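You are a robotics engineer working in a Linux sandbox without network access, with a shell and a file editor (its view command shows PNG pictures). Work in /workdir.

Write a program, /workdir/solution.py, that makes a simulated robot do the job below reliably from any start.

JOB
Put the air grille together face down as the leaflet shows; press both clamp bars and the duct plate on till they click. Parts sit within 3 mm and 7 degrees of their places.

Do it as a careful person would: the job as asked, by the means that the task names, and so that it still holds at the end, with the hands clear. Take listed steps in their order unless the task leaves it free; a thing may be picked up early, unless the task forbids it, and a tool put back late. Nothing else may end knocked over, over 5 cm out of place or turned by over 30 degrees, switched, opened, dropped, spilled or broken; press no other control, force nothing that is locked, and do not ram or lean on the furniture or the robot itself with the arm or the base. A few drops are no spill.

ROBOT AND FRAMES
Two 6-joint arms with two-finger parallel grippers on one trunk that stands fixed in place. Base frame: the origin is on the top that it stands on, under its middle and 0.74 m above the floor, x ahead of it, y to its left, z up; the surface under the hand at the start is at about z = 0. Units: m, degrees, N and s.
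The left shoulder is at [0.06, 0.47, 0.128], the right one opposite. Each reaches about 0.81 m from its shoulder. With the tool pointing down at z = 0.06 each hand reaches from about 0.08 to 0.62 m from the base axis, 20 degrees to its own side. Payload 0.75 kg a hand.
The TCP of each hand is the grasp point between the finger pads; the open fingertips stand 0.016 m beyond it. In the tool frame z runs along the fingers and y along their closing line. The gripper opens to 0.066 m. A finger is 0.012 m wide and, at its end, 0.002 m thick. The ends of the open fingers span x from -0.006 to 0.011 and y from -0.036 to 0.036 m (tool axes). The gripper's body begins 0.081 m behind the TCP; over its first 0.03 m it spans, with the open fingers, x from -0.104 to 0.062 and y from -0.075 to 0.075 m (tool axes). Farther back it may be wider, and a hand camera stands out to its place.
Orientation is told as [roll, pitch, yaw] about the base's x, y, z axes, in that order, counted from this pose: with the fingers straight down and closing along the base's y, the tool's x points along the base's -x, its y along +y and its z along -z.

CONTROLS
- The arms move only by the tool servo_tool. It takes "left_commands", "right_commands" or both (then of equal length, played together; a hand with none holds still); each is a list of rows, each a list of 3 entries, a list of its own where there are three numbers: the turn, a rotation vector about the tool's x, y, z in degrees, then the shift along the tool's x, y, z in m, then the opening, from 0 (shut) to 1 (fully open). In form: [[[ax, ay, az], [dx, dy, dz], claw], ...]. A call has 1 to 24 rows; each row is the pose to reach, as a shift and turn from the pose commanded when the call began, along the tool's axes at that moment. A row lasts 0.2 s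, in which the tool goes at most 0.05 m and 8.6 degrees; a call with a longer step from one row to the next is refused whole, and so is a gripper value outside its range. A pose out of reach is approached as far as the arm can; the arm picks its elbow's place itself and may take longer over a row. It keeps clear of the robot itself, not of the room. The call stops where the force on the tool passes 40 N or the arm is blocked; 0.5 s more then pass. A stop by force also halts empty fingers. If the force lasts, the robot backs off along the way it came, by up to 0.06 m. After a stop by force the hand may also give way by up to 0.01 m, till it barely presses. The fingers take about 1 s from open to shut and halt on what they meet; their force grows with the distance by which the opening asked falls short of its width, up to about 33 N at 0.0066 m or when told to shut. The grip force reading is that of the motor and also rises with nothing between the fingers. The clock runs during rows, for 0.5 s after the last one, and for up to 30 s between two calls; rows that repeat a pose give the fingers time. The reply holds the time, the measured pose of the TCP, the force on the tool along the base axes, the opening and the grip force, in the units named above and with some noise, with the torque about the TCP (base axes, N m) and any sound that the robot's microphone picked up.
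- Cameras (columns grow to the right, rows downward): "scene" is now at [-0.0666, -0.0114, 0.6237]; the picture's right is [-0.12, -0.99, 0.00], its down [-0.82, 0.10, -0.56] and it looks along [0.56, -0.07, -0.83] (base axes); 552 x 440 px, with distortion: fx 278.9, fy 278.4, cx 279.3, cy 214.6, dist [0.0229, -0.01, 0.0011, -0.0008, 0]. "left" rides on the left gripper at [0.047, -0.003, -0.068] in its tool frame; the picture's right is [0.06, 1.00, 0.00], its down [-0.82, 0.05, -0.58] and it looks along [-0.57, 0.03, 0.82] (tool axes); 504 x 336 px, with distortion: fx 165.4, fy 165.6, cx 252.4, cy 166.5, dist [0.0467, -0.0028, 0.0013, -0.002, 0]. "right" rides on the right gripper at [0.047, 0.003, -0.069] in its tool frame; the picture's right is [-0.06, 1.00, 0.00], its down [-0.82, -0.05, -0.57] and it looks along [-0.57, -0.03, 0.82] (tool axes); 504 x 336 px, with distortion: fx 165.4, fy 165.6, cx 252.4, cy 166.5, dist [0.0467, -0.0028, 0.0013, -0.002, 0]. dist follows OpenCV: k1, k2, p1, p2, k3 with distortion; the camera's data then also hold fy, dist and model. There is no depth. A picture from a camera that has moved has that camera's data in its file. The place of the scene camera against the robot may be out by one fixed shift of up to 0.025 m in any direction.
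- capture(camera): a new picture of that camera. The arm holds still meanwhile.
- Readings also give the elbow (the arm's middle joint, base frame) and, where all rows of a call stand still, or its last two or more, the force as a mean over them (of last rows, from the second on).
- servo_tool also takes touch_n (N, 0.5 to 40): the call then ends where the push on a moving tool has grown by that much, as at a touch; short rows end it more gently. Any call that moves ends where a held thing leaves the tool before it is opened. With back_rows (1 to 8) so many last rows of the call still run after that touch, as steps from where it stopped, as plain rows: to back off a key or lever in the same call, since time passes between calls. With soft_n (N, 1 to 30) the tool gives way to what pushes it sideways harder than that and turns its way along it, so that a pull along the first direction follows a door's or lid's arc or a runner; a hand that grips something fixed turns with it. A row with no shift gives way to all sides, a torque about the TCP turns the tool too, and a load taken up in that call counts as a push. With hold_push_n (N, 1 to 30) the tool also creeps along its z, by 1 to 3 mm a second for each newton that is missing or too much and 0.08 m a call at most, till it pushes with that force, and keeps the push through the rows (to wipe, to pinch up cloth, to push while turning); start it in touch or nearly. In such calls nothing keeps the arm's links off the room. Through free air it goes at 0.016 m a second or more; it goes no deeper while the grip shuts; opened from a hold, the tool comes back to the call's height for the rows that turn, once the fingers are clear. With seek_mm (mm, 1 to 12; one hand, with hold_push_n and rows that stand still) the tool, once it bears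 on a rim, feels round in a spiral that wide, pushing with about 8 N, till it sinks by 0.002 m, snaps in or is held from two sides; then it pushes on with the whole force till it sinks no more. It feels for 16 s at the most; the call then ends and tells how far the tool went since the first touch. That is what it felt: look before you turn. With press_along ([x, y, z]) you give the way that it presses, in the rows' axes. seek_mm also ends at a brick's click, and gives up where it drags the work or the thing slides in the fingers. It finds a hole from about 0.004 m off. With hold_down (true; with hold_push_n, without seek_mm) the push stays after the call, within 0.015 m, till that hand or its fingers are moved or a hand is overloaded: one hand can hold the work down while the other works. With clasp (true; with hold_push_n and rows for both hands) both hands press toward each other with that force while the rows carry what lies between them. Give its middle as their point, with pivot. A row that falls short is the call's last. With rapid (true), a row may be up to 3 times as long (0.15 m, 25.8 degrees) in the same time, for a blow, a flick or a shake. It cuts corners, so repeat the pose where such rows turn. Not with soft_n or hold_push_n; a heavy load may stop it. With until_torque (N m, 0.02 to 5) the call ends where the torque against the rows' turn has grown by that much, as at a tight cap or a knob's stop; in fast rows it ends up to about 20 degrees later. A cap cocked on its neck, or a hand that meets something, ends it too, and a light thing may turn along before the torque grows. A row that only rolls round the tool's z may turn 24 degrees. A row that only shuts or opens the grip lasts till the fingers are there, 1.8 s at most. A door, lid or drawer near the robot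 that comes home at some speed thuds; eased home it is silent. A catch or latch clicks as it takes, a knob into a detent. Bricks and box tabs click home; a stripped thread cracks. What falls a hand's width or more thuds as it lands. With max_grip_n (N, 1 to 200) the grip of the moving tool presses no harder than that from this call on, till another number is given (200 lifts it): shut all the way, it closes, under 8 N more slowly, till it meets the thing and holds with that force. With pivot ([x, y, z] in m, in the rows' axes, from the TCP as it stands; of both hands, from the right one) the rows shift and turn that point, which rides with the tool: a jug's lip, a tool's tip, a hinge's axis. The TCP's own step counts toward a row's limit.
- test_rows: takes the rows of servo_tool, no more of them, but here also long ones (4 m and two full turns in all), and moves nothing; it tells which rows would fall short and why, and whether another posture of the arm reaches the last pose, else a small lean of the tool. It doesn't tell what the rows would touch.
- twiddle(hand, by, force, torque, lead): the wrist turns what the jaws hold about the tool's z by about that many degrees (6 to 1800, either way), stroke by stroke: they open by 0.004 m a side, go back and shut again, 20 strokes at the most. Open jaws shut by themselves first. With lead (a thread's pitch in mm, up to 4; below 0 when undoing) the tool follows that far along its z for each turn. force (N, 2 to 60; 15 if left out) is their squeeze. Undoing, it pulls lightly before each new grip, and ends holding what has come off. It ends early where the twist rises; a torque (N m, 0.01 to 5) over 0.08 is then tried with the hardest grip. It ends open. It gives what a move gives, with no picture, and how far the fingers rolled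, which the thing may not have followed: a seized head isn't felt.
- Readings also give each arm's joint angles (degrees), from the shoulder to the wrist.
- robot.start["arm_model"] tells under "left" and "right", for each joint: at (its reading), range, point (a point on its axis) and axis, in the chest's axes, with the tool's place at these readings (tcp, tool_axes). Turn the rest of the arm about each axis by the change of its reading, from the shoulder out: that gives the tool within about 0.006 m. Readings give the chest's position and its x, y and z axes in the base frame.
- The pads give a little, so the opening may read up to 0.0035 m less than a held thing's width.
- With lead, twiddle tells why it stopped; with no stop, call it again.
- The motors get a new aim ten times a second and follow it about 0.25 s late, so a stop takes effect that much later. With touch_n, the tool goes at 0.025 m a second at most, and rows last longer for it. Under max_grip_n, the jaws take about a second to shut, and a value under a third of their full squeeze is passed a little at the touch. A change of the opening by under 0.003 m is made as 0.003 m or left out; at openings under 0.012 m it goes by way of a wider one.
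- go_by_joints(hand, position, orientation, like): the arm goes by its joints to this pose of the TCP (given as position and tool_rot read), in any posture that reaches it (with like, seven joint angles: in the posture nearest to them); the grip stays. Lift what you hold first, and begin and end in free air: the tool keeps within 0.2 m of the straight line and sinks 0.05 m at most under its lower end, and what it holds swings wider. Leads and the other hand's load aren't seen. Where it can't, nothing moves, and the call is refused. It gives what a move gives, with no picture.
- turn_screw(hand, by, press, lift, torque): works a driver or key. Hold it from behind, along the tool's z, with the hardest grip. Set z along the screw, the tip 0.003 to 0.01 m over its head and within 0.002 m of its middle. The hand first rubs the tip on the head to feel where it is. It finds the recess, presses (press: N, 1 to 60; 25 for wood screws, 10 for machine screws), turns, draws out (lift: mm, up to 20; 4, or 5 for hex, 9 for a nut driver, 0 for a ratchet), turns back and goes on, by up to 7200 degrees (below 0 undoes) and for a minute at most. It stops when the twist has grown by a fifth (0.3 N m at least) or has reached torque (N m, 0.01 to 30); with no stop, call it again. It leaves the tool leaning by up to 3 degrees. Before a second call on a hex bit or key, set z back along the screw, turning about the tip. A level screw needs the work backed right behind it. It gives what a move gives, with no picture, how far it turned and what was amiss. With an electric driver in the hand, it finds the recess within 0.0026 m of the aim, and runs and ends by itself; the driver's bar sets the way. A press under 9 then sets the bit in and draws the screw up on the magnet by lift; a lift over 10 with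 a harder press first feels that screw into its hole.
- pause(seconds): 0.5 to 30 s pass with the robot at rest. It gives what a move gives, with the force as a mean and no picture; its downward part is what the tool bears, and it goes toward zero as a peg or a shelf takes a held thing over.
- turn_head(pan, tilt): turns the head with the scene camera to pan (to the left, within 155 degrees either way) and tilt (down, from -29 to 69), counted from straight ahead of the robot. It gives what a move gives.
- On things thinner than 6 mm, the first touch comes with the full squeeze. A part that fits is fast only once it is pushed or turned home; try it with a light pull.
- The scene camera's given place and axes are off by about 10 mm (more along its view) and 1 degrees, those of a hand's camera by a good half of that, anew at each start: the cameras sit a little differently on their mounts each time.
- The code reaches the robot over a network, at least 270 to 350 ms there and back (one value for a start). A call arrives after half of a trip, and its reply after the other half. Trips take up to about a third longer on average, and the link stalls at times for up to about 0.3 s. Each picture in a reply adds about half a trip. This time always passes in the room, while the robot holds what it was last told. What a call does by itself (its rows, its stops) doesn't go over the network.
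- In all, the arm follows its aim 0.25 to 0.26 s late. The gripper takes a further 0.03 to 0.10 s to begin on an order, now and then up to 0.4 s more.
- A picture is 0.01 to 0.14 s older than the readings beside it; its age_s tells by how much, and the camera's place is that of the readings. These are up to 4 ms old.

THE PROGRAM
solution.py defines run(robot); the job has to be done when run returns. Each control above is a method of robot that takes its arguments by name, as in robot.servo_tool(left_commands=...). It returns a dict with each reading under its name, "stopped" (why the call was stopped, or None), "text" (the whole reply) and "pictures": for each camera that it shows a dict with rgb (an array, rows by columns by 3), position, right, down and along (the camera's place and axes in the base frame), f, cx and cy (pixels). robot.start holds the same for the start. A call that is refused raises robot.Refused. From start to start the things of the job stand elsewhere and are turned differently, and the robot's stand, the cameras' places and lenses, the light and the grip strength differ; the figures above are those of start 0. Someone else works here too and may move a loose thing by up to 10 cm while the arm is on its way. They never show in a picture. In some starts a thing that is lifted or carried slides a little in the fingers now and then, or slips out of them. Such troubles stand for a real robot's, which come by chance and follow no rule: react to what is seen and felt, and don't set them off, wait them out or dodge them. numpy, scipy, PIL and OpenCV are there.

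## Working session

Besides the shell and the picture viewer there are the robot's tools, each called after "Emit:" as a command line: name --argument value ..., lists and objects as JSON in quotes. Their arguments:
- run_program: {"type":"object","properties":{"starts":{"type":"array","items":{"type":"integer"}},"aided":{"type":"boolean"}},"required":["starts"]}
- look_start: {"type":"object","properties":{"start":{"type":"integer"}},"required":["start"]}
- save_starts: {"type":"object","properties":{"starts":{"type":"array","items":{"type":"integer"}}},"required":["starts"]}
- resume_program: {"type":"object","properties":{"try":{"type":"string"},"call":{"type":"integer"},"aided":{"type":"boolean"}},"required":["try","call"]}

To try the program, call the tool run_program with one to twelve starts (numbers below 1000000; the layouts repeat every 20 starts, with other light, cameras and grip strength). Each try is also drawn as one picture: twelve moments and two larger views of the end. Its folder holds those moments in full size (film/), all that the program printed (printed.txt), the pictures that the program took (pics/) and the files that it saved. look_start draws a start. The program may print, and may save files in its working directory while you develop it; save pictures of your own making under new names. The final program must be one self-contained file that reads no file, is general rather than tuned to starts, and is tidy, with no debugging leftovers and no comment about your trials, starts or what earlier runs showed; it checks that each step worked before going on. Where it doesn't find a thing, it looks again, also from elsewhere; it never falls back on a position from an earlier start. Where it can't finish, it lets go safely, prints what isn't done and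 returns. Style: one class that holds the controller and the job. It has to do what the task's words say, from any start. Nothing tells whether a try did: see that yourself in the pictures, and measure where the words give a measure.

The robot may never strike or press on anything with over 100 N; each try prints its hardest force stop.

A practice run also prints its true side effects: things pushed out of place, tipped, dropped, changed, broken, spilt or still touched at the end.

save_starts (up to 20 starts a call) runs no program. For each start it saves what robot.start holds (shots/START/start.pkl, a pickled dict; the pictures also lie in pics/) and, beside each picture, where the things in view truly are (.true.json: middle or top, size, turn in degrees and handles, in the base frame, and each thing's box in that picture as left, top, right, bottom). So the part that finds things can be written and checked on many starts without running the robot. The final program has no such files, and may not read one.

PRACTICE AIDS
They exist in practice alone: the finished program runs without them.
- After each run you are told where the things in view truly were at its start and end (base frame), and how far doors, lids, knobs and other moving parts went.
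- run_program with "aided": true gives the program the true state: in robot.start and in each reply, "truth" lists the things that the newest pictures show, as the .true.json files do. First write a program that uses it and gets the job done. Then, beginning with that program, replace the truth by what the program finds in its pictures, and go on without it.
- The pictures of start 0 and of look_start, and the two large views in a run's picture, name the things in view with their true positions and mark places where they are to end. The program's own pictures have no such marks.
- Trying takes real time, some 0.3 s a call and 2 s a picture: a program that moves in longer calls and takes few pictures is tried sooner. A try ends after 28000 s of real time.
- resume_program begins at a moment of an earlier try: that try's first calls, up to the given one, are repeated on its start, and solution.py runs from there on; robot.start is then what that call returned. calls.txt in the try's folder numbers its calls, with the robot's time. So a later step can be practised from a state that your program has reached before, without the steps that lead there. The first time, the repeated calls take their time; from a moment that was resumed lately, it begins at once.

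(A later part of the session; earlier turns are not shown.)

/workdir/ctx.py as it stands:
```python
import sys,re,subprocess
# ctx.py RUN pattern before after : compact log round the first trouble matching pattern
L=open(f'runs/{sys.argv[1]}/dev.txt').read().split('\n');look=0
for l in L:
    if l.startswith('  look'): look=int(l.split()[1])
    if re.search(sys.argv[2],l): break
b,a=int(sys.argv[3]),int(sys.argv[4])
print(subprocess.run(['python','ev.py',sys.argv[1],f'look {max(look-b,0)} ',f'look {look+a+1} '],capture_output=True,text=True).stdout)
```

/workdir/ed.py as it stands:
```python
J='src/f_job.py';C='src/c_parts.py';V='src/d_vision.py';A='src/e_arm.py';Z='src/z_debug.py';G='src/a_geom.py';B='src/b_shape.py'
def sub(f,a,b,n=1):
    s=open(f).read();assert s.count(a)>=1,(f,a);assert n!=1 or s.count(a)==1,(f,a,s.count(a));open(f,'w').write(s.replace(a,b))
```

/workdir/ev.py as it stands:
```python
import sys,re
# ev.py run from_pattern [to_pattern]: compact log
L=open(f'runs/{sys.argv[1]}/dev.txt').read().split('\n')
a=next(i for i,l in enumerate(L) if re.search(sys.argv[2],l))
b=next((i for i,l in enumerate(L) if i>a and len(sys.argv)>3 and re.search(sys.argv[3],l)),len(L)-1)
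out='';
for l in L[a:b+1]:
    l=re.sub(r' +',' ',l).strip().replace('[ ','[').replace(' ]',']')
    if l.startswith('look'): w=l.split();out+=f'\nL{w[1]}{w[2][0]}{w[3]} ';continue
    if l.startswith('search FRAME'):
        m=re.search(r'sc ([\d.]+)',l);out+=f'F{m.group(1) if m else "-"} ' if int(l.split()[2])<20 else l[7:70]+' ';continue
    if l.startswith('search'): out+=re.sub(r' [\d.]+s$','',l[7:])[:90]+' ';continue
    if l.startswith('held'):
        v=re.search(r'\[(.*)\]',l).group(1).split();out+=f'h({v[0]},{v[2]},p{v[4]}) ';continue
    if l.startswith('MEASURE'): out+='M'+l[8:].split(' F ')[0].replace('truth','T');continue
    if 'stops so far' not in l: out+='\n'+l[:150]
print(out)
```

Emit:
run_program --starts '[200,201,202,203,204,205,206,207,208,209]' --aided true

```text
start 200: the program ran to its end; ended at 802 s after 363 calls; force stops 0; side effects: none; picture: runs/029_start200/film.png
truly, at the start (base frame, m): grille frame middle [0.335, 0.02, 0.022], turned -84.0 degrees; grille slat middle [0.225, 0.27, 0.019], turned -90.0 degrees; grille slat middle [0.253, 0.27, 0.019], turned -90.0 degrees; grille slat middle [0.281, 0.27, 0.019], turned -90.0 degrees; grille slat middle [0.309, 0.27, 0.019], turned -90.0 degrees; grille slat middle [0.337, 0.27, 0.019], turned -90.0 degrees; grille slat middle [0.365, 0.27, 0.019], turned -90.0 degrees; grille slat middle [0.393, 0.27, 0.019], turned -90.0 degrees; filter cassette middle [0.237, -0.291, 0.021], turned 123.0 degrees; draught shutter middle [0.537, 0.302, 0.028], turned -70.0 degrees; clamp bar middle [0.427, 0.27, 0.014], turned 0.0 degrees; clamp bar middle [0.459, 0.27, 0.014], turned 0.0 degrees; duct plate middle [0.485, -0.225, 0.032], turned -90.0 degrees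; grille slat board middle [0.38, 0.27, 0.009], turned -90.0 degrees; grille filter board middle [0.39, -0.225, 0.005], turned -90.0 degrees; air grille leaflet middle [0.676, 0.02, 0.133], turned -90.0 degrees
truly, at the end (base frame, m): grille frame middle [0.337, 0.018, 0.022], turned -84.0 degrees; draught shutter middle [0.338, 0.016, 0.079], turned -84.0 degrees; duct plate middle [0.337, 0.018, 0.059], turned -174.0 degrees; grille slat board middle [0.379, 0.27, 0.009], turned -90.0 degrees; grille filter board middle [0.39, -0.225, 0.005], turned -90.0 degrees
The grille is assembled.

start 201: the program ran to its end; ended at 1218 s after 549 calls; force stops 0; side effects: none; picture: runs/029_start201/film.png
truly, at the start (base frame, m): grille frame middle [0.37, 0.02, 0.022], turned 2.0 degrees; grille slat middle [0.219, 0.288, 0.019], turned -95.0 degrees; grille slat middle [0.247, 0.285, 0.019], turned -95.0 degrees; grille slat middle [0.275, 0.283, 0.019], turned -95.0 degrees; grille slat middle [0.303, 0.281, 0.019], turned -95.0 degrees; grille slat middle [0.331, 0.278, 0.019], turned -95.0 degrees; grille slat middle [0.359, 0.276, 0.019], turned -95.0 degrees; grille slat middle [0.386, 0.273, 0.019], turned -95.0 degrees; filter cassette middle [0.25, -0.293, 0.021], turned -179.0 degrees; draught shutter middle [0.522, 0.302, 0.028], turned 2.0 degrees; clamp bar middle [0.42, 0.27, 0.014], turned -5.0 degrees; clamp bar middle [0.468, 0.137, 0.005], turned -95.0 degrees; duct plate middle [0.485, -0.225, 0.032], turned -90.0 degrees; grille slat board middle [0.373, 0.274, 0.009], turned -95.0 degrees; grille filter board middle [0.39, -0.225, 0.005], turned -90.0 degrees; air grille leaflet middle [0.676, 0.02, 0.133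], turned -90.0 degrees
truly, at the end (base frame, m): grille frame middle [0.383, 0.009, 0.022], turned 4.0 degrees; draught shutter middle [0.382, 0.009, 0.079], turned 2.0 degrees; duct plate middle [0.383, 0.009, 0.059], turned 4.0 degrees; grille slat board middle [0.374, 0.274, 0.009], turned -95.0 degrees; grille filter board middle [0.39, -0.225, 0.005], turned -90.0 degrees
the fingers missed the clamp bar
The grille is assembled.

start 202: the program ran to its end; ended at 837 s after 381 calls; force stops 0; side effects: none; picture: runs/029_start202/film.png
truly, at the start (base frame, m): grille frame middle [0.29, 0.009, 0.022], turned -78.0 degrees; grille slat middle [0.168, 0.27, 0.019], turned -86.0 degrees; grille slat middle [0.196, 0.272, 0.019], turned -86.0 degrees; grille slat middle [0.224, 0.274, 0.019], turned -86.0 degrees; grille slat middle [0.252, 0.276, 0.019], turned -86.0 degrees; grille slat middle [0.28, 0.277, 0.019], turned -86.0 degrees; grille slat middle [0.308, 0.279, 0.019], turned -86.0 degrees; grille slat middle [0.336, 0.281, 0.019], turned -86.0 degrees; filter cassette middle [0.247, -0.25, 0.021], turned -89.0 degrees; draught shutter middle [0.459, 0.289, 0.028], turned -86.0 degrees; clamp bar middle [0.37, 0.283, 0.014], turned 4.0 degrees; clamp bar middle [0.402, 0.285, 0.014], turned 4.0 degrees; duct plate middle [0.442, -0.247, 0.032], turned -89.0 degrees; grille slat board middle [0.323, 0.28, 0.009], turned -86.0 degrees; air grille leaflet middle [0.628, 0.002, 0.133], turned -89.0 degrees; grille filter board middle [0.347, -0.249, 0.005], turned -89.0 degrees
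truly, at the end (base frame, m): grille frame middle [0.291, 0.005, 0.022], turned -77.0 degrees; draught shutter middle [0.291, 0.005, 0.079], turned -77.0 degrees; duct plate middle [0.291, 0.005, 0.059], turned -77.0 degrees; grille slat board middle [0.323, 0.28, 0.009], turned -86.0 degrees; grille filter board middle [0.347, -0.249, 0.005], turned -89.0 degrees
The grille is assembled.

start 203: the program ran to its end; ended at 817 s after 385 calls; force stops 0; side effects: none; picture: runs/029_start203/film.png
truly, at the start (base frame, m): grille frame middle [0.295, 0.017, 0.022], turned 2.0 degrees; grille slat middle [0.225, 0.27, 0.019], turned -90.0 degrees; grille slat middle [0.253, 0.27, 0.019], turned -90.0 degrees; grille slat middle [0.281, 0.27, 0.019], turned -90.0 degrees; grille slat middle [0.309, 0.27, 0.019], turned -90.0 degrees; grille slat middle [0.337, 0.27, 0.019], turned -90.0 degrees; grille slat middle [0.365, 0.27, 0.019], turned -90.0 degrees; grille slat middle [0.393, 0.27, 0.019], turned -90.0 degrees; filter cassette middle [0.227, -0.236, 0.021], turned -75.0 degrees; draught shutter middle [0.569, 0.324, 0.026], turned 94.0 degrees; clamp bar middle [0.427, 0.27, 0.014], turned 0.0 degrees; clamp bar middle [0.459, 0.27, 0.014], turned 0.0 degrees; duct plate middle [0.487, -0.222, 0.032], turned -90.0 degrees; grille slat board middle [0.38, 0.27, 0.009], turned -90.0 degrees; grille filter board middle [0.392, -0.221, 0.005], turned -90.0 degrees; air grille leaflet middle [0.679, 0.023, 0.133], turned -90.0 degrees
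truly, at the end (base frame, m): grille frame middle [0.3, 0.012, 0.022], turned 3.0 degrees; draught shutter middle [0.301, 0.013, 0.079], turned -178.0 degrees; duct plate middle [0.3, 0.012, 0.059], turned -87.0 degrees; grille slat board middle [0.38, 0.27, 0.009], turned -90.0 degrees; grille filter board middle [0.392, -0.221, 0.005], turned -90.0 degrees
The grille is assembled.

start 204: the program ran to its end; ended at 881 s after 395 calls; force stops 0; side effects: none; picture: runs/029_start204/film.png
truly, at the start (base frame, m): grille frame middle [0.292, -0.018, 0.022], turned -83.0 degrees; grille slat middle [0.166, 0.238, 0.019], turned -89.0 degrees; grille slat middle [0.194, 0.239, 0.019], turned -89.0 degrees; grille slat middle [0.222, 0.239, 0.019], turned -89.0 degrees; grille slat middle [0.25, 0.239, 0.019], turned -89.0 degrees; grille slat middle [0.278, 0.24, 0.019], turned -89.0 degrees; grille slat middle [0.306, 0.24, 0.019], turned -89.0 degrees; grille slat middle [0.334, 0.24, 0.019], turned -89.0 degrees; filter cassette middle [0.198, -0.26, 0.021], turned -23.0 degrees; draught shutter middle [0.481, 0.264, 0.028], turned -170.0 degrees; clamp bar middle [0.368, 0.241, 0.014], turned 1.0 degrees; clamp bar middle [0.4, 0.241, 0.014], turned 1.0 degrees; duct plate middle [0.435, -0.275, 0.032], turned -90.0 degrees; grille slat board middle [0.321, 0.24, 0.009], turned -89.0 degrees; air grille leaflet middle [0.626, -0.03, 0.133], turned -90.0 degrees; grille filter board middle [0.34, -0.275, 0.005], turned -90.0 degrees
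truly, at the end (base frame, m): grille frame middle [0.294, -0.019, 0.022], turned -83.0 degrees; draught shutter middle [0.294, -0.019, 0.079], turned 98.0 degrees; duct plate middle [0.294, -0.019, 0.059], turned -83.0 degrees; grille filter board middle [0.34, -0.275, 0.005], turned -90.0 degrees; grille slat board middle [0.321, 0.24, 0.009], turned -89.0 degrees
The grille is assembled.

start 205: the program ran to its end; ended at 848 s after 395 calls; force stops 0; side effects: none; picture: runs/029_start205/film.png
truly, at the start (base frame, m): grille frame middle [0.285, -0.029, 0.022], turned -90.0 degrees; grille slat middle [0.171, 0.216, 0.019], turned -89.0 degrees; grille slat middle [0.199, 0.217, 0.019], turned -89.0 degrees; grille slat middle [0.227, 0.217, 0.019], turned -89.0 degrees; grille slat middle [0.255, 0.218, 0.019], turned -89.0 degrees; grille slat middle [0.283, 0.219, 0.019], turned -89.0 degrees; grille slat middle [0.311, 0.22, 0.019], turned -89.0 degrees; grille slat middle [0.339, 0.22, 0.019], turned -89.0 degrees; filter cassette middle [0.24, -0.275, 0.021], turned -90.0 degrees; draught shutter middle [0.469, 0.32, 0.028], turned 67.0 degrees; clamp bar middle [0.373, 0.221, 0.014], turned 1.0 degrees; clamp bar middle [0.405, 0.222, 0.014], turned 1.0 degrees; duct plate middle [0.435, -0.275, 0.032], turned -90.0 degrees; grille slat board middle [0.326, 0.22, 0.009], turned -89.0 degrees; grille filter board middle [0.34, -0.275, 0.005], turned -90.0 degrees; air grille leaflet middle [0.626, -0.03, 0.133], turned -90.0 degrees
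truly, at the end (base frame, m): grille frame middle [0.289, -0.03, 0.022], turned -90.0 degrees; draught shutter middle [0.29, -0.031, 0.079], turned -90.0 degrees; duct plate middle [0.289, -0.03, 0.059], turned -90.0 degrees; grille filter board middle [0.34, -0.275, 0.005], turned -90.0 degrees; grille slat board middle [0.326, 0.22, 0.009], turned -89.0 degrees
The grille is assembled.

start 206: the program ran to its end; ended at 1001 s after 473 calls; force stops 0; side effects: none; picture: runs/029_start206/film.png
truly, at the start (base frame, m): grille frame middle [0.38, -0.033, 0.022], turned -170.0 degrees; grille slat middle [0.22, 0.218, 0.019], turned -88.0 degrees; grille slat middle [0.248, 0.219, 0.019], turned -88.0 degrees; grille slat middle [0.276, 0.22, 0.019], turned -88.0 degrees; grille slat middle [0.304, 0.221, 0.019], turned -88.0 degrees; grille slat middle [0.332, 0.221, 0.019], turned -88.0 degrees; grille slat middle [0.36, 0.222, 0.019], turned -88.0 degrees; grille slat middle [0.388, 0.223, 0.019], turned -88.0 degrees; filter cassette middle [0.227, -0.291, 0.021], turned 175.0 degrees; draught shutter middle [0.56, 0.296, 0.027], turned 132.0 degrees; clamp bar middle [0.422, 0.224, 0.014], turned 2.0 degrees; clamp bar middle [0.454, 0.225, 0.014], turned 2.0 degrees; duct plate middle [0.485, -0.275, 0.032], turned -90.0 degrees; grille filter board middle [0.39, -0.275, 0.005], turned -90.0 degrees; grille slat board middle [0.375, 0.223, 0.009], turned -88.0 degrees; air grille leaflet middle [0.676, -0.03, 0.133], turned -90.0 degrees
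truly, at the end (base frame, m): grille frame middle [0.377, -0.037, 0.022], turned 168.0 degrees; draught shutter middle [0.377, -0.038, 0.079], turned 166.0 degrees; duct plate middle [0.377, -0.037, 0.059], turned -103.0 degrees; grille filter board middle [0.39, -0.275, 0.005], turned -90.0 degrees; grille slat board middle [0.375, 0.223, 0.009], turned -88.0 degrees
The grille is assembled.

start 207: the program ran to its end; ended at 876 s after 410 calls; force stops 0; side effects: none; picture: runs/029_start207/film.png
truly, at the start (base frame, m): grille frame middle [0.312, 0.051, 0.022], turned -100.0 degrees; grille slat middle [0.225, 0.32, 0.019], turned -90.0 degrees; grille slat middle [0.253, 0.32, 0.019], turned -90.0 degrees; grille slat middle [0.281, 0.32, 0.019], turned -90.0 degrees; grille slat middle [0.309, 0.32, 0.019], turned -90.0 degrees; grille slat middle [0.337, 0.32, 0.019], turned -90.0 degrees; grille slat middle [0.365, 0.32, 0.019], turned -90.0 degrees; grille slat middle [0.393, 0.32, 0.019], turned -90.0 degrees; filter cassette middle [0.269, -0.188, 0.021], turned -100.0 degrees; draught shutter middle [0.571, 0.345, 0.026], turned 129.0 degrees; clamp bar middle [0.427, 0.32, 0.014], turned 0.0 degrees; clamp bar middle [0.459, 0.32, 0.014], turned 0.0 degrees; duct plate middle [0.494, -0.206, 0.032], turned -89.0 degrees; grille slat board middle [0.38, 0.32, 0.009], turned -90.0 degrees; grille filter board middle [0.399, -0.208, 0.005], turned -89.0 degrees; air grille leaflet middle [0.681, 0.042, 0.133], turned -89.0 degrees
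truly, at the end (base frame, m): grille frame middle [0.317, 0.044, 0.022], turned -100.0 degrees; draught shutter middle [0.317, 0.045, 0.079], turned 80.0 degrees; duct plate middle [0.317, 0.044, 0.059], turned -10.0 degrees; grille slat board middle [0.38, 0.32, 0.009], turned -90.0 degrees; grille filter board middle [0.399, -0.208, 0.005], turned -89.0 degrees
The grille is assembled.

start 208: the program ran to its end; ended at 925 s after 395 calls; force stops 0; side effects: none; picture: runs/029_start208/film.png
truly, at the start (base frame, m): grille frame middle [0.288, -0.016, 0.022], turned 88.0 degrees; grille slat middle [0.167, 0.275, 0.019], turned -97.0 degrees; grille slat middle [0.195, 0.271, 0.019], turned -97.0 degrees; grille slat middle [0.223, 0.268, 0.019], turned -97.0 degrees; grille slat middle [0.251, 0.264, 0.019], turned -97.0 degrees; grille slat middle [0.279, 0.261, 0.019], turned -97.0 degrees; grille slat middle [0.306, 0.257, 0.019], turned -97.0 degrees; grille slat middle [0.334, 0.254, 0.019], turned -97.0 degrees; filter cassette middle [0.19, -0.254, 0.021], turned -75.0 degrees; draught shutter middle [0.504, 0.282, 0.028], turned 100.0 degrees; clamp bar middle [0.368, 0.249, 0.014], turned -7.0 degrees; clamp bar middle [0.427, 0.311, 0.014], turned -12.0 degrees; duct plate middle [0.435, -0.275, 0.032], turned -90.0 degrees; grille filter board middle [0.34, -0.275, 0.005], turned -90.0 degrees; grille slat board middle [0.321, 0.255, 0.009], turned -97.0 degrees; air grille leaflet middle [0.626, -0.03, 0.133], turned -90.0 degrees
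truly, at the end (base frame, m): grille frame middle [0.292, -0.02, 0.022], turned 88.0 degrees; draught shutter middle [0.292, -0.019, 0.079], turned 88.0 degrees; duct plate middle [0.292, -0.02, 0.059], turned -92.0 degrees; grille filter board middle [0.34, -0.275, 0.005], turned -90.0 degrees; grille slat board middle [0.323, 0.255, 0.009], turned -97.0 degrees
The grille is assembled.

start 209: the program ran to its end; ended at 772 s after 341 calls; force stops 0; side effects: none; picture: runs/029_start209/film.png
truly, at the start (base frame, m): grille frame middle [0.217, 0.023, 0.022], turned -91.0 degrees; grille slat middle [0.113, 0.258, 0.019], turned -85.0 degrees; grille slat middle [0.141, 0.26, 0.019], turned -85.0 degrees; grille slat middle [0.169, 0.263, 0.019], turned -85.0 degrees; grille slat middle [0.197, 0.265, 0.019], turned -85.0 degrees; grille slat middle [0.225, 0.268, 0.019], turned -85.0 degrees; grille slat middle [0.253, 0.27, 0.019], turned -85.0 degrees; grille slat middle [0.281, 0.272, 0.019], turned -85.0 degrees; filter cassette middle [0.14, -0.187, 0.021], turned 171.0 degrees; draught shutter middle [0.429, 0.351, 0.028], turned -89.0 degrees; clamp bar middle [0.315, 0.275, 0.014], turned 5.0 degrees; clamp bar middle [0.422, 0.2, 0.014], turned 161.0 degrees; duct plate middle [0.356, -0.321, 0.032], turned -96.0 degrees; grille filter board middle [0.29, -0.225, 0.005], turned -90.0 degrees; air grille leaflet middle [0.576, 0.02, 0.133], turned -90.0 degrees; grille slat board middle [0.268, 0.271, 0.009], turned -85.0 degrees
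truly, at the end (base frame, m): grille frame middle [0.219, 0.023, 0.022], turned -91.0 degrees; draught shutter middle [0.219, 0.022, 0.079], turned -91.0 degrees; duct plate middle [0.219, 0.023, 0.059], turned -91.0 degrees; grille slat board middle [0.268, 0.271, 0.009], turned -85.0 degrees; grille filter board middle [0.29, -0.225, 0.005], turned -90.0 degrees
The grille is assembled.
```

```bash
cd /workdir; python chk.py 029 | cut -c5-; python ctx.py 029_start201 "fingers missed" 5 7 | cut -c1-170
```

```text
start200 slat7 1.1/0/0 bar2 1.4/0/0 cas1 1.0/0/0 pl1 0.0/0/0 sh1 2.3/0/0 snaps 3 pops 0 thud 0 hunts 0 troubles 0 ['END 12 calls 363 time 802.1 rss 384']
start201 slat7 1.8/1/0 bar2 0.5/1/0 cas1 1.0/1/0 pl1 0.0/0/0 sh1 1.1/2/0 snaps 3 pops 0 thud 0 hunts 2 troubles 1 ['END 12 calls 549 time 1217.4 rss 479']
start202 slat7 1.0/0/0 bar2 1.0/0/0 cas1 1.0/0/0 pl1 0.0/0/0 sh1 0.5/0/0 snaps 3 pops 0 thud 0 hunts 1 troubles 0 ['END 12 calls 381 time 836.8 rss 385']
start203 slat7 1.6/0/0 bar2 0.6/0/0 cas1 0.0/0/0 pl1 0.0/0/0 sh1 1.5/1/0 snaps 3 pops 0 thud 0 hunts 0 troubles 0 ['END 12 calls 385 time 816.6 rss 384']
start204 slat7 0.8/0/0 bar2 0.6/0/0 cas1 0.0/0/0 pl1 0.0/0/0 sh1 0.5/1/0 snaps 3 pops 0 thud 0 hunts 0 troubles 0 ['END 12 calls 395 time 880.6 rss 385']
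start205 slat7 1.0/1/0 bar2 1.0/0/0 cas1 1.0/0/0 pl1 0.0/0/0 sh1 1.5/0/0 snaps 3 pops 0 thud 0 hunts 0 troubles 0 ['END 12 calls 395 time 847.4 rss 387']
start206 slat7 1.6/0/0 bar2 0.6/0/0 cas1 1.0/0/0 pl1 0.0/1/0 sh1 1.1/2/0 snaps 3 pops 0 thud 0 hunts 1 troubles 0 ['END 12 calls 473 time 1001.1 rss 421']
start207 slat7 1.6/1/0 bar2 0.4/0/0 cas1 0.0/1/0 pl1 0.0/0/0 sh1 1.1/0/0 snaps 3 pops 0 thud 0 hunts 0 troubles 0 ['END 12 calls 410 time 875.5 rss 383']
start208 slat7 1.4/0/0 bar2 0.3/0/0 cas1 1.0/0/0 pl1 0.0/0/0 sh1 1.1/0/0 snaps 3 pops 0 thud 0 hunts 2 troubles 0 ['END 12 calls 395 time 925.2 rss 533']
start209 slat7 1.0/1/0 bar2 0.1/0/0 cas1 1.0/0/0 pl1 0.0/0/0 sh1 1.1/0/0 snaps 3 pops 0 thud 0 hunts 0 troubles 0 ['END 12 calls 341 time 771.5 rss 384']

L85r#340 
L86r#342 SIDEWAYS_BAR 15 sc 0.72 d [6. 0.2 1.5 0.2 -1.3 -1.8] [0.46] 
PLAN right SIDEWAYS_BAR 8 lean 20 at [286.1 3.5 131.8 3.3 -69. 165.] tidy False
L87r#344 SIDEWAYS_BAR 6 sc 0.67 d [0.1 -0.5 0.8 -0.1 0. -0.3] [] 
grip right 0 -> 9.0 #348 33.0
grip left 20 -> 19.9 #349 0.1
>> hand_over ['right'] {} #351
L88l#357 
L89l#359 BAR 15 sc 0.64 d [-1.8 1.4 1.5 9.2 -1.1 -0.2] [] 
PLAN left BAR 8 lean 20 at [293.7 -3.9 135.8 1.7 82.4 159.2] tidy False
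L90l#361 BAR 6 sc 0.59 d [-0. -0.6 -1.4 -0. 0.2 0.] [] 
grip left 0 -> 12.1 #372 32.6
grip left 26 -> 26.1 #373 0.2
TROUBLE the fingers missed the clamp bar
>> free_hands [] {'let_go': False} #373
>> find_frame [] {} #377
L91l#381 FRAME 120 sc 0.72 d [2.4 -5.2 0.9 -0.1 0.4 -0.2] [0.59, 0.56] 7 
>> hand_over ['right'] {} #382
L92l#387 
L93l#389 BAR 15 sc 0.60 d [-3.4 -0.5 3. 7.3 -0.5 0.9] [] 
PLAN left BAR 8 lean 20 at [292.4 -2.4 137.7 -1.4 -79.5 -160.9] tidy False
L94l#391 BAR 6 sc 0.59 d [-0.8 -1. -0.3 -0. 0.3 -0.7] [] 
grip left 0 -> 11.3 #402 33.3
grip right 20 -> 19.9 #403 0.0
L95l#408 F0.75 h(-0.3,-0.3,p0.5) M[9.5 2.2 41.6 -0.2 0.6 -0.2] T [10.6 1.4 39.] yaw -1 tilt 3
L96l#414 F0.71 h(-0.,-0.2,p0.2) M[-0.2 -0.3 25. -0.2 1.2 0.] T [0.4 -0.9 22.] yaw -1 tilt 3
L97l#416 F0.67 h(-0.,-0.2,p0.3) M[-0.2 -0.6 10.5 0.1 0.3 0.2] T [0.4 -0.9 8.] yaw -1 tilt 3
L98l#418 
```

```bash
cd /workdir && ls && cat build.sh && wc -l src/*
```

```text
build.sh
c1.py
c2.py
c3.py
c4.py
c5.py
chk.py
ctx.py
dev.py
e1.pkl
e1.py
e2.pkl
e2.py
e3.py
e4.py
e5.py
ed.py
ev.py
ev2.py
explore_body.py
fl.py
frame_cal.pkl
frame_cal2.pkl
geo.py
h0.pkl
h0.py
h1.pkl
h1.py
h2.py
h3.py
hd.py
j1.py
j2.py
j3.py
j4.py
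k0.pkl
k0.py
k1.py
k2.py
k2f.py
kin.py
lay.py
lg.py
lib0.py
m1.py
m2.py
m3.py
m4.py
m5.py
m6.py
m7.py
m8.py
mont.py
pics
pm.py
runs
sh.py
shots
shp.py
slips.py
solution.py
src
src_v1
src_v2
src_v3
src_v4
src_v5
src_v6
start0
t1.pkl
t1.py
t10.py
t11.py
t2.py
t3.py
t4.py
t5.py
t6.py
t7.py
t8.py
t9.py
t_new.py
tr.py
u1.py
u2.py
u3.py
u4.py
undefined.py
v
x_collect.py
x_fine.py
x_press.py
z1.py
zoom.py
#!/bin/bash
cd /workdir
if [ "$1" = dev ]; then cat src/[a-f]_*.py src/z_debug.py | sed "s/^#DROPS/$2/" > solution.py; else cat src/[a-f]_*.py > solution.py; fi
python -c "import ast;ast.parse(open('solution.py').read())"; wc -l solution.py; python undefined.py solution.py
   53 src/a_geom.py
   93 src/b_shape.py
  102 src/c_parts.py
  315 src/d_vision.py
  131 src/e_arm.py
  754 src/f_job.py
  121 src/z_debug.py
 1569 total
```

```bash
cd /workdir && cat src/a_geom.py src/b_shape.py src/c_parts.py src/e_arm.py
```

```text
"""Puts the air grille together: slats, clamp bars, filter cassette, duct plate, draught shutter.

Every part is a small solid model whose edges are fitted to the camera pictures. A part in the
hand is steered into place by measuring it and its seat in one and the same picture.
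Lengths are in millimetres and angles in degrees, except in the calls to the robot.
"""
import re
from functools import partial
from itertools import product
from types import SimpleNamespace as Record

import cv2
import numpy as np
from numpy.linalg import inv, norm
from scipy.optimize import least_squares
from scipy.spatial import ConvexHull
from scipy.spatial.transform import Rotation


# ---------------------------------------------------------------- poses (4 x 4 matrices)

def pose(position=(0, 0, 0), turn=(0, 0, 0)):
    """A pose from a position and a rotation vector."""
    T = np.eye(4)
    T[:3, :3] = cv2.Rodrigues(np.radians(np.array(turn, float)))[0]
    T[:3, 3] = position
    return T


def flat(x=0, y=0, z=0, yaw=0):
    return pose((x, y, z), (0, 0, yaw))


def unpose(T):
    """Position and rotation vector as six numbers."""
    return np.r_[T[:3, 3], Rotation.from_matrix(T[:3, :3]).as_rotvec(degrees=True)]


def apply(T, points):
    return np.asarray(points, float) @ T[:3, :3].T + T[:3, 3]


def yaw_of(T):
    return np.degrees(np.arctan2(T[1, 0], T[0, 0]))


def wrap(angle, period=360):
    return (angle + period / 2) % period - period / 2


def level(T, z=None):
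    """The same pose without its tilt."""
    return flat(T[0, 3], T[1, 3], T[2, 3] if z is None else z, yaw_of(T))

# ---------------------------------------------------------------- solid models

PAINT = dict(table=(170, 150, 125), board=(185, 145, 95), white=(220, 212, 198), black=(55, 53, 50),
             orange=(200, 100, 62), teal=(72, 125, 115), mesh=(68, 65, 61), steel=(150, 150, 150),
             flap=(90, 90, 90), shadow=(60, 58, 55))


def box(paint, xs, ys, zs):
    return [(np.array([(x, y, z) for x in xs for y in ys for z in zs], float), paint)]


def prism(paint, section, axis, ends):
    return [(np.array([np.insert(p, axis, e) for p in np.array(section, float) for e in ends]), paint)]


def disc(paint, radius, zs, sides=24):
    angles = np.arange(sides) * 2 * np.pi / sides
    return prism(paint, radius * np.c_[np.cos(angles), np.sin(angles)], 2, zs)


def ring(paint, radii, zs, sides=24):
    angles = np.array([0, 0, 1, 1]) * 2 * np.pi / sides
    section = np.tile(radii, 2)[:, None] * np.c_[np.cos(angles), np.sin(angles)]
    return around(prism(paint, section, 2, zs), sides)


def moved(solids, T):
    return [(apply(T, corners), paint) for corners, paint in solids]


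def around(solids, copies):
    return [s for k in range(copies) for s in moved(solids, flat(yaw=360 * k / copies))]


def model(solids, spacing=2.5):
    """Convex solids as face planes for ray casting, with points spread along their edges."""
    faces, points, spans = [], [], []
    for corners, _ in solids:
        planes = ConvexHull(corners).equations
        planes = planes[np.unique(planes.round(5) + 0.0, axis=0, return_index=True)[1]]
        faces.append(planes)
        on = (abs(corners @ planes[:, :3].T + planes[:, 3]) < 1e-4).astype(int)
        for i, j in np.argwhere(np.triu(on @ on.T == 2, 1)):
            count = max(1, int(norm(corners[j] - corners[i]) / spacing))
            span = (corners[j] - corners[i]) / count
            points += [corners[i] + (k + 0.5) * span for k in range(count)]
            spans += [span] * count
    # The few edges across a long thin part are all that tells where it ends, so they count for more.
    spans = np.array(spans)
    lengthwise = abs(spans[:, 0]) > abs(spans[:, 1:]).max(1)
    crosswise = abs(spans[:, 1]) > abs(spans[:, ::2]).max(1)
    emphasis = np.where(crosswise, np.clip(lengthwise.sum() / max(3 * crosswise.sum(), 1), 1, 16), 1)
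    most = max(map(len, faces))
    middles = np.array([corners.mean(0) for corners, _ in solids])
    return Record(solids=solids, planes=np.array([np.resize(f, (most, 4)) for f in faces]),
                  points=np.array(points), spans=spans, emphasis=emphasis, middles=middles,
                  radii=np.array([norm(c - m, axis=1).max() for (c, _), m in zip(solids, middles)]),
                  colours=np.array([PAINT[paint] for _, paint in solids], float))


def only(shape, keep):
    """The model with just some of its edge points."""
    return Record(**{**vars(shape), **{key: vars(shape)[key][keep] for key in ('points', 'spans', 'emphasis')}})


def buried(bodies, points):
    """How many of the points lie inside (model, pose) bodies."""
    return sum((np.einsum('ijk,lk->lij', shape.planes, np.c_[points, np.ones(len(points))] @ inv(T).T) < 0)
               .all(2).any(1).sum() for shape, T in bodies)


def cast(bodies, eye, rays):
    """Depth, colour and normal where unit rays from the eye first meet (model, pose) bodies."""
    depth = np.full(len(rays), np.inf)
    colour, normal = np.zeros((2, len(rays), 3))
    for shape, T in bodies:
        origin, local = apply(inv(T), eye), rays @ T[:3, :3]
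        towards = shape.middles - origin
        ray, solid = np.nonzero((towards ** 2).sum(1) - (local @ towards.T) ** 2 < shape.radii ** 2)
        planes = shape.planes[solid]
        slope = np.einsum('ijk,ik->ij', planes[..., :3], local[ray]) + 1e-12
        reach = -(shape.planes[..., :3] @ origin + shape.planes[..., 3])[solid] / slope
        entries = np.where(slope < 0, reach, -np.inf)
        entry = entries.max(1)
        hit = np.flatnonzero((entry > 0) & (entry < np.where(slope > 0, reach, np.inf).min(1))
                             & (entry < depth[ray]))
        hit = hit[np.argsort(-entry[hit])]
        depth[ray[hit]] = entry[hit]
        colour[ray[hit]] = shape.colours[solid[hit]]
        normal[ray[hit]] = planes[hit, entries[hit].argmax(1), :3] @ T[:3, :3].T
    return depth, colour, normal


# ---------------------------------------------------------------- the parts (origin: middle of the underside)

def frame_solids():
    """The slots run along x; the combs and the seats of the clamp bars lie at x = -50 and 50."""
    wall = prism('white', [(80, 3), (84, 3), (84, 44), (81.1, 44), (80, 40)], 0, (-84, 84))
    solids = around(wall + box('white', (-105, 105), (80, 105), (0, 3)), 4)
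    comb = box('black', (45, 55), (-80, 80), (3, 4))
    for y in range(-70, 71, 20):
        tooth = [(y + s * w, z) for s in (-1, 1) for w, z in ((7.85, 4), (7.85, 12), (5.85, 16))]
        comb += prism('black', tooth, 0, (45, 55))
    for ys in ((-80, -74), (74, 80)):
        comb += box('black', (43.35, 56.65), ys, (12, 24))
        for s in (-1, 1):
            post = [(50 + s * w, z) for w, z in ((6.65, 12), (10.35, 12), (10.35, 33.4), (8.85, 33.4), (6.65, 29.9))]
            comb += prism('black', post, 1, ys)
    return solids + around(comb, 2)


def cassette_solids():
    quarter = box('teal', (-79.2, 71.7), (71.7, 79.2), (0, 8.5)) + box('teal', (10, 71.7), (-2.9, 2.9), (1, 8.5))
    return around(quarter, 4) + disc('teal', 11, (1, 24)) + box('mesh', (-71.7, 71.7), (-71.7, 71.7), (1, 6))


def plate_solids():
    return (box('steel', (-88.5, 88.5), (-88.5, 88.5), (0, 11)) + ring('steel', (37.6, 40), (11, 46))
            + ring('steel', (33.3, 37.6), (11, 23.5)))


def shutter_solids():
    """The tab runs along x."""
    return (ring('white', (31.5, 36), (0, 18)) + disc('flap', 31.5, (1, 7))
            + box('white', (-31.5, 31.5), (-2, 2), (2, 18)) + box('white', (-17.5, 17.5), (-2, 2), (18, 38)))


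def finger_solids(opening, whole=False):
    """The fingertips in the tool frame or, if `whole`, all of the fingers that the camera sees."""
    tip = ((-2.2, 8.0), (0.3, 1.2), 16)
    pieces = [[tip, ((-10.7, 13.4), (2.4, 11.8), -10)]]
    if whole:
        pieces = [[tip, ((-20, 18), (3.5, 21), -36), ((-45, 18), (4, 26), -85)],
                  [((-20, 17), (4, 22), -33), ((-20, 21), (4, 34), -42), ((-20, 21), (4, 42), -85)]]
    return [(np.array([(x, side * (opening / 2 + y), z) for xs, ys, z in piece for x in xs for y in ys]), 'black')
            for piece in pieces for side in (-1, 1)]


def new_kind(name, solids, period, floor, **handling):
    """A sort of thing: it looks the same every `period` degrees and usually rests at height `floor`.

    The fingertips take it at `pinch`, from directions `every` so many degrees and with at least `lean`, open by
    `wide` before and by `loose` after; they then read about `thick`. It enters its seat with its underside at
    height `mouth`. `cue` weighs red, green and blue so that it stands out from its surroundings.
    """
    shape = model(solids)
    size = np.ptp(shape.points, axis=0)
    return Record(identity=object(), name=name, shape=shape, period=period, floor=floor, top=size[2],
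                  ground='board' if floor else 'table', radius=norm(shape.points[:, :2], axis=1).max(),
                  slim=size[0] > 5 * size[1], **{'every': 180, 'lean': 0, 'mouth': 44, **handling})


WHITENESS, PALENESS, REDNESS, GLOW = (0, 0, 1), (-1, 0, 1), (2.5, -2.5, 0), (2.5, -2, 0)
SLAT = new_kind('slat', box('white', (-79, 79), (-1.5, 1.5), (0, 20)), 180, 9,
                pinch=(-35, 0, 8), lean=10, wide=22, loose=9, thick=1.8, cue=WHITENESS)
FLAT_SLAT = new_kind('slat', box('white', (-79, 79), (-10, 10), (0, 2.5)), 180, 0,
                     pinch=(-35, 0, -3), wide=32, loose=30, thick=18.7, cue=WHITENESS)
BAR = new_kind('clamp bar', box('orange', (-79.5, 79.5), (-6, 6), (0, 10)), 180, 9,
               pinch=(-36, 0, 2), lean=10, wide=26, loose=20, thick=10.7, cue=GLOW)
SIDEWAYS_BAR = new_kind('clamp bar', box('orange', (-79.5, 79.5), (-5, 5), (0, 12)), 180, 9,
                        pinch=(-36, 0, 2), lean=10, wide=26, loose=20, thick=8.7, cue=GLOW)
CASSETTE = new_kind('filter cassette', cassette_solids(), 90, 9,
                    pinch=(0, 0, 11), every=15, wide=50, loose=36, thick=20.6)
PLATE = new_kind('duct plate', plate_solids(), 90, 9, pinch=(0, 38.8, 29), every=15, wide=26, loose=16, thick=2.2)
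SHUTTER = new_kind('draught shutter', shutter_solids(), 180, 9,
                   pinch=(0, 0, 23), wide=30, loose=16, thick=3.8, mouth=82)
FRAME = new_kind('frame', frame_solids(), 180, 0, pinch=(0, 82, 32), every=90, wide=24, loose=20, thick=3)
RACK = new_kind('row of slats', [s for k in range(-3, 4) for s in moved(SLAT.shape.solids, flat(0, 28 * k))], 180, 9)
# What a long part becomes by a quarter turn about its length.
SLAT.rolled, FLAT_SLAT.rolled, BAR.rolled, SIDEWAYS_BAR.rolled = FLAT_SLAT, SLAT, SIDEWAYS_BAR, BAR


def assembled(parts):
    """The frame with parts in it as one thing, without the edges that are lost in its shadows."""
    solids = list(FRAME.shape.solids)
    for part in parts:
        solids += moved(part.kind.shape.solids, part.seat)
        if part.kind is SLAT:
            solids += moved(box('shadow', (-81, 81), (-20, 20), (-4, -3.5)), part.seat)
        if part.kind is PLATE:
            solids += moved(ring('shadow', (37.4, 37.6), (11, 45.8)) + disc('shadow', 37.5, (11, 23.6)), part.seat)
    shape = model(solids)
    shape.emphasis[:] = 1
    x, y, z = shape.points.T
    inside, radius = np.maximum(abs(x), abs(y)) < 82, np.hypot(x, y)
    shaded = inside & (z < 20) & (y < max([part.seat[1, 3] + 8 for part in parts if part.kind is SLAT], default=-99))
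    shiny = (radius < 41) & (z > 46) & ((z < 81.9) | (radius > 37.7))
    work = Record(**{**vars(FRAME), 'shape': only(shape, ~shaded & ~shiny & ((z > 0.6) | ~inside))})
    # Once a part covers the frame, the fingers find no room at its wall and take it by that part.
    cover, height = parts[-1].kind, parts[-1].seat[2, 3]
    if not cover.slim:
        vars(work).update({key: vars(cover)[key] for key in ('every', 'wide', 'loose', 'thick')},
                          pinch=np.add(cover.pinch, (0, 0, height)), top=cover.top + height)
    return work

# ---------------------------------------------------------------- the arms

SIDE = dict(left=1, right=-1)
DOWN = pose(turn=(0, 180, 0))
UPPER_ARM, FOREARM, HAND = np.array([60, 0, 300]), 300, 199.7
OPEN = 66.0
LONGEST = 590           # the greatest distance from shoulder to wrist that is used
JOINT_RANGES = np.array([(-170, -100, 5, -170, -100, -168), (170, 68, 171, 170, 123, 168)])
HAND_BALLS = np.array([(-62, 0, -120), (10, -35, -120), (10, 35, -120), (45, 0, -95), (0, 0, -200), (0, 0, -45)])


def shoulder(hand):
    return np.array([60, 470 * SIDE[hand], 128])


def tool_pose(hand, joints):
    waist, lift, elbow, roll, wrist, spin = joints
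    s = -SIDE[hand]
    return (flat(*shoulder(hand), s * waist) @ pose(turn=(0, lift, 0)) @ pose(UPPER_ARM, (0, elbow - 90, 0))
            @ pose((FOREARM, 0, 0), (s * roll, 0, 0)) @ pose(turn=(0, wrist, 0))
            @ pose((HAND, 0, 0), (s * spin, 0, 0)) @ pose(turn=(0, 90, 0)))


def stretch(hand, T):
    """Distance from the shoulder to the wrist with the tool at T."""
    return norm(T[:3, 3] - HAND * T[:3, 2] - shoulder(hand))


def joint_angles(hand, T):
    wrist = T[:3, 3] - HAND * T[:3, 2] - shoulder(hand)
    upper, kink = norm(UPPER_ARM), np.arctan2(UPPER_ARM[0], UPPER_ARM[2])
    bend = np.arccos(np.clip((wrist @ wrist - upper ** 2 - FOREARM ** 2) / (2 * upper * FOREARM), -1, 1))
    lift = (np.arctan2(norm(wrist[:2]), wrist[2]) - kink
            - np.arctan2(FOREARM * np.sin(bend), upper + FOREARM * np.cos(bend)))
    waist, lift, elbow = np.degrees([np.arctan2(wrist[1], wrist[0]), lift, bend + kink])
    rest = inv(flat(yaw=waist) @ pose(turn=(0, lift + elbow - 90, 0))) @ T @ pose(turn=(0, -90, 0))
    roll, pitch, spin = Rotation.from_matrix(rest[:3, :3]).as_euler('XYX', degrees=True)
    s = -SIDE[hand]
    return np.array([s * waist, lift, elbow, s * roll, pitch, s * spin])


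def hand_at(position, yaw, lean=0):
    """The tool pointing down with its camera looking along `yaw`, its fingers leaning that way."""
    return flat(*position, yaw) @ pose(turn=(0, -lean, 0)) @ DOWN


def tips_at(position, yaw, lean=0):
    """As `hand_at`, with the position being that of the fingertips."""
    return hand_at(position, yaw, lean) @ pose((-3, 0, -16))


def raised(T, height):
    return pose((0, 0, height)) @ T


def withdrawn(T, distance):
    """The tool moved upwards within the plane of its fingers, clear of what is between them."""
    way = np.array([0, 0, 1]) - T[2, 1] * T[:3, 1]
    return pose(distance * way / norm(way)) @ T


def heading(hand, position):
    """The direction in which the arm points to reach a position."""
    x, y = position[:2] - shoulder(hand)[:2]
    return np.degrees(np.arctan2(y, x))


def joint_play(hand, T):
    """How far each joint has to be aimed off against its sag, and how far its friction holds it back."""
    out = norm((T[:3, 3] - HAND * T[:3, 2] - shoulder(hand))[:2]) - 200
    return (np.array([0, -0.35 - 0.0026 * out, -0.55, 0, 0, 0]),
            np.array([0.27, 0.3 + 0.0015 * out, 0.5, 0.12, 0.17, 0.33]))


def between(A, B, share):
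    step = unpose(inv(A) @ B) * share
    return A @ pose(step[:3], step[3:])


def joint_offsets(sightings):
    """The offsets of both arms' joint readings with which the things seen lie level and stay where they are."""
    def misfit(offsets):
        terms, earlier = [offsets / np.tile((1.7, 1, 1, 4, 4, 4), 2)], {}
        offsets = dict(zip(SIDE, offsets.reshape(2, 6)))
        for hand, thing, joints, in_tool in sightings:
            T = tool_pose(hand, joints + offsets[hand]) @ in_tool
            terms.append([(T[2, 3] - thing.kind.floor) / 1.5, *np.degrees(T[:2, 2]) / 0.35])
            before, seen_by = earlier.get(id(thing), (T, hand))
            step = unpose(inv(before) @ T)
            step[5] = wrap(step[5], thing.kind.period)
            terms.append(step[[0, 1, 5]] / ((1, 1, 0.4) if hand == seen_by else (3, 3, 2)))
            earlier[id(thing)] = T, hand
        return np.concatenate(terms)

    rough = least_squares(misfit, np.zeros(12), loss='soft_l1').x
    return dict(zip(SIDE, least_squares(misfit, rough, loss='cauchy', f_scale=2).x.reshape(2, 6)))


def hand_points(opening):
    """Points on the fingers and under the camera and the rail, in the tool frame."""
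    fingers = [(3 + x * (5 + 0.25 * up), side * (opening / 2 + out * (2 + 0.42 * up)), 16 - up)
               for x, side, out, up in product((-1, 1), (-1, 1), (0, 0.35, 0.7, 1), (6, 14, 24, 36))]
    return np.array(fingers + [(x, y, -62) for x, y in product((50, 65), (-20, 0, 20))])


def crowding(T, other=None):
    """How far a hand at T comes too near to the trunk, to what stands behind the work, or to another hand."""
    balls = apply(T, HAND_BALLS)
    trunk = 110 - norm(balls[:, :2], axis=1).min()
    ahead = (balls[:, 0] + 45 - 0.35 * balls[:, 2]).max() - max(T[0, 3], 440)
    beside = 0 if other is None else 115 - norm(balls[:, None] - apply(other, HAND_BALLS), axis=2).min()
    return max(trunk, 0) + max(beside, 0) + 0.3 * max(ahead, 0)


def within_reach(hand, T):
    """The pose, moved towards the shoulder or away from it as far as need be."""
    outward = (T[:3, 3] - HAND * T[:3, 2] - shoulder(hand)) * (1, 1, 0)
    T = pose(outward * max(150 / norm(outward) - 1, 0)) @ T
    while stretch(hand, T) > LONGEST:
        T = pose(-2 * outward / norm(outward)) @ T
    return T


def rows_needed(A, B, pace):
    change = unpose(inv(A) @ B)
    return max(norm(change[:3]) / pace, norm(change[3:]) / 6, 1e-3)


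def shares(A, B, pace):
    return np.linspace(0, 1, int(np.ceil(rows_needed(A, B, pace))) + 1)
```

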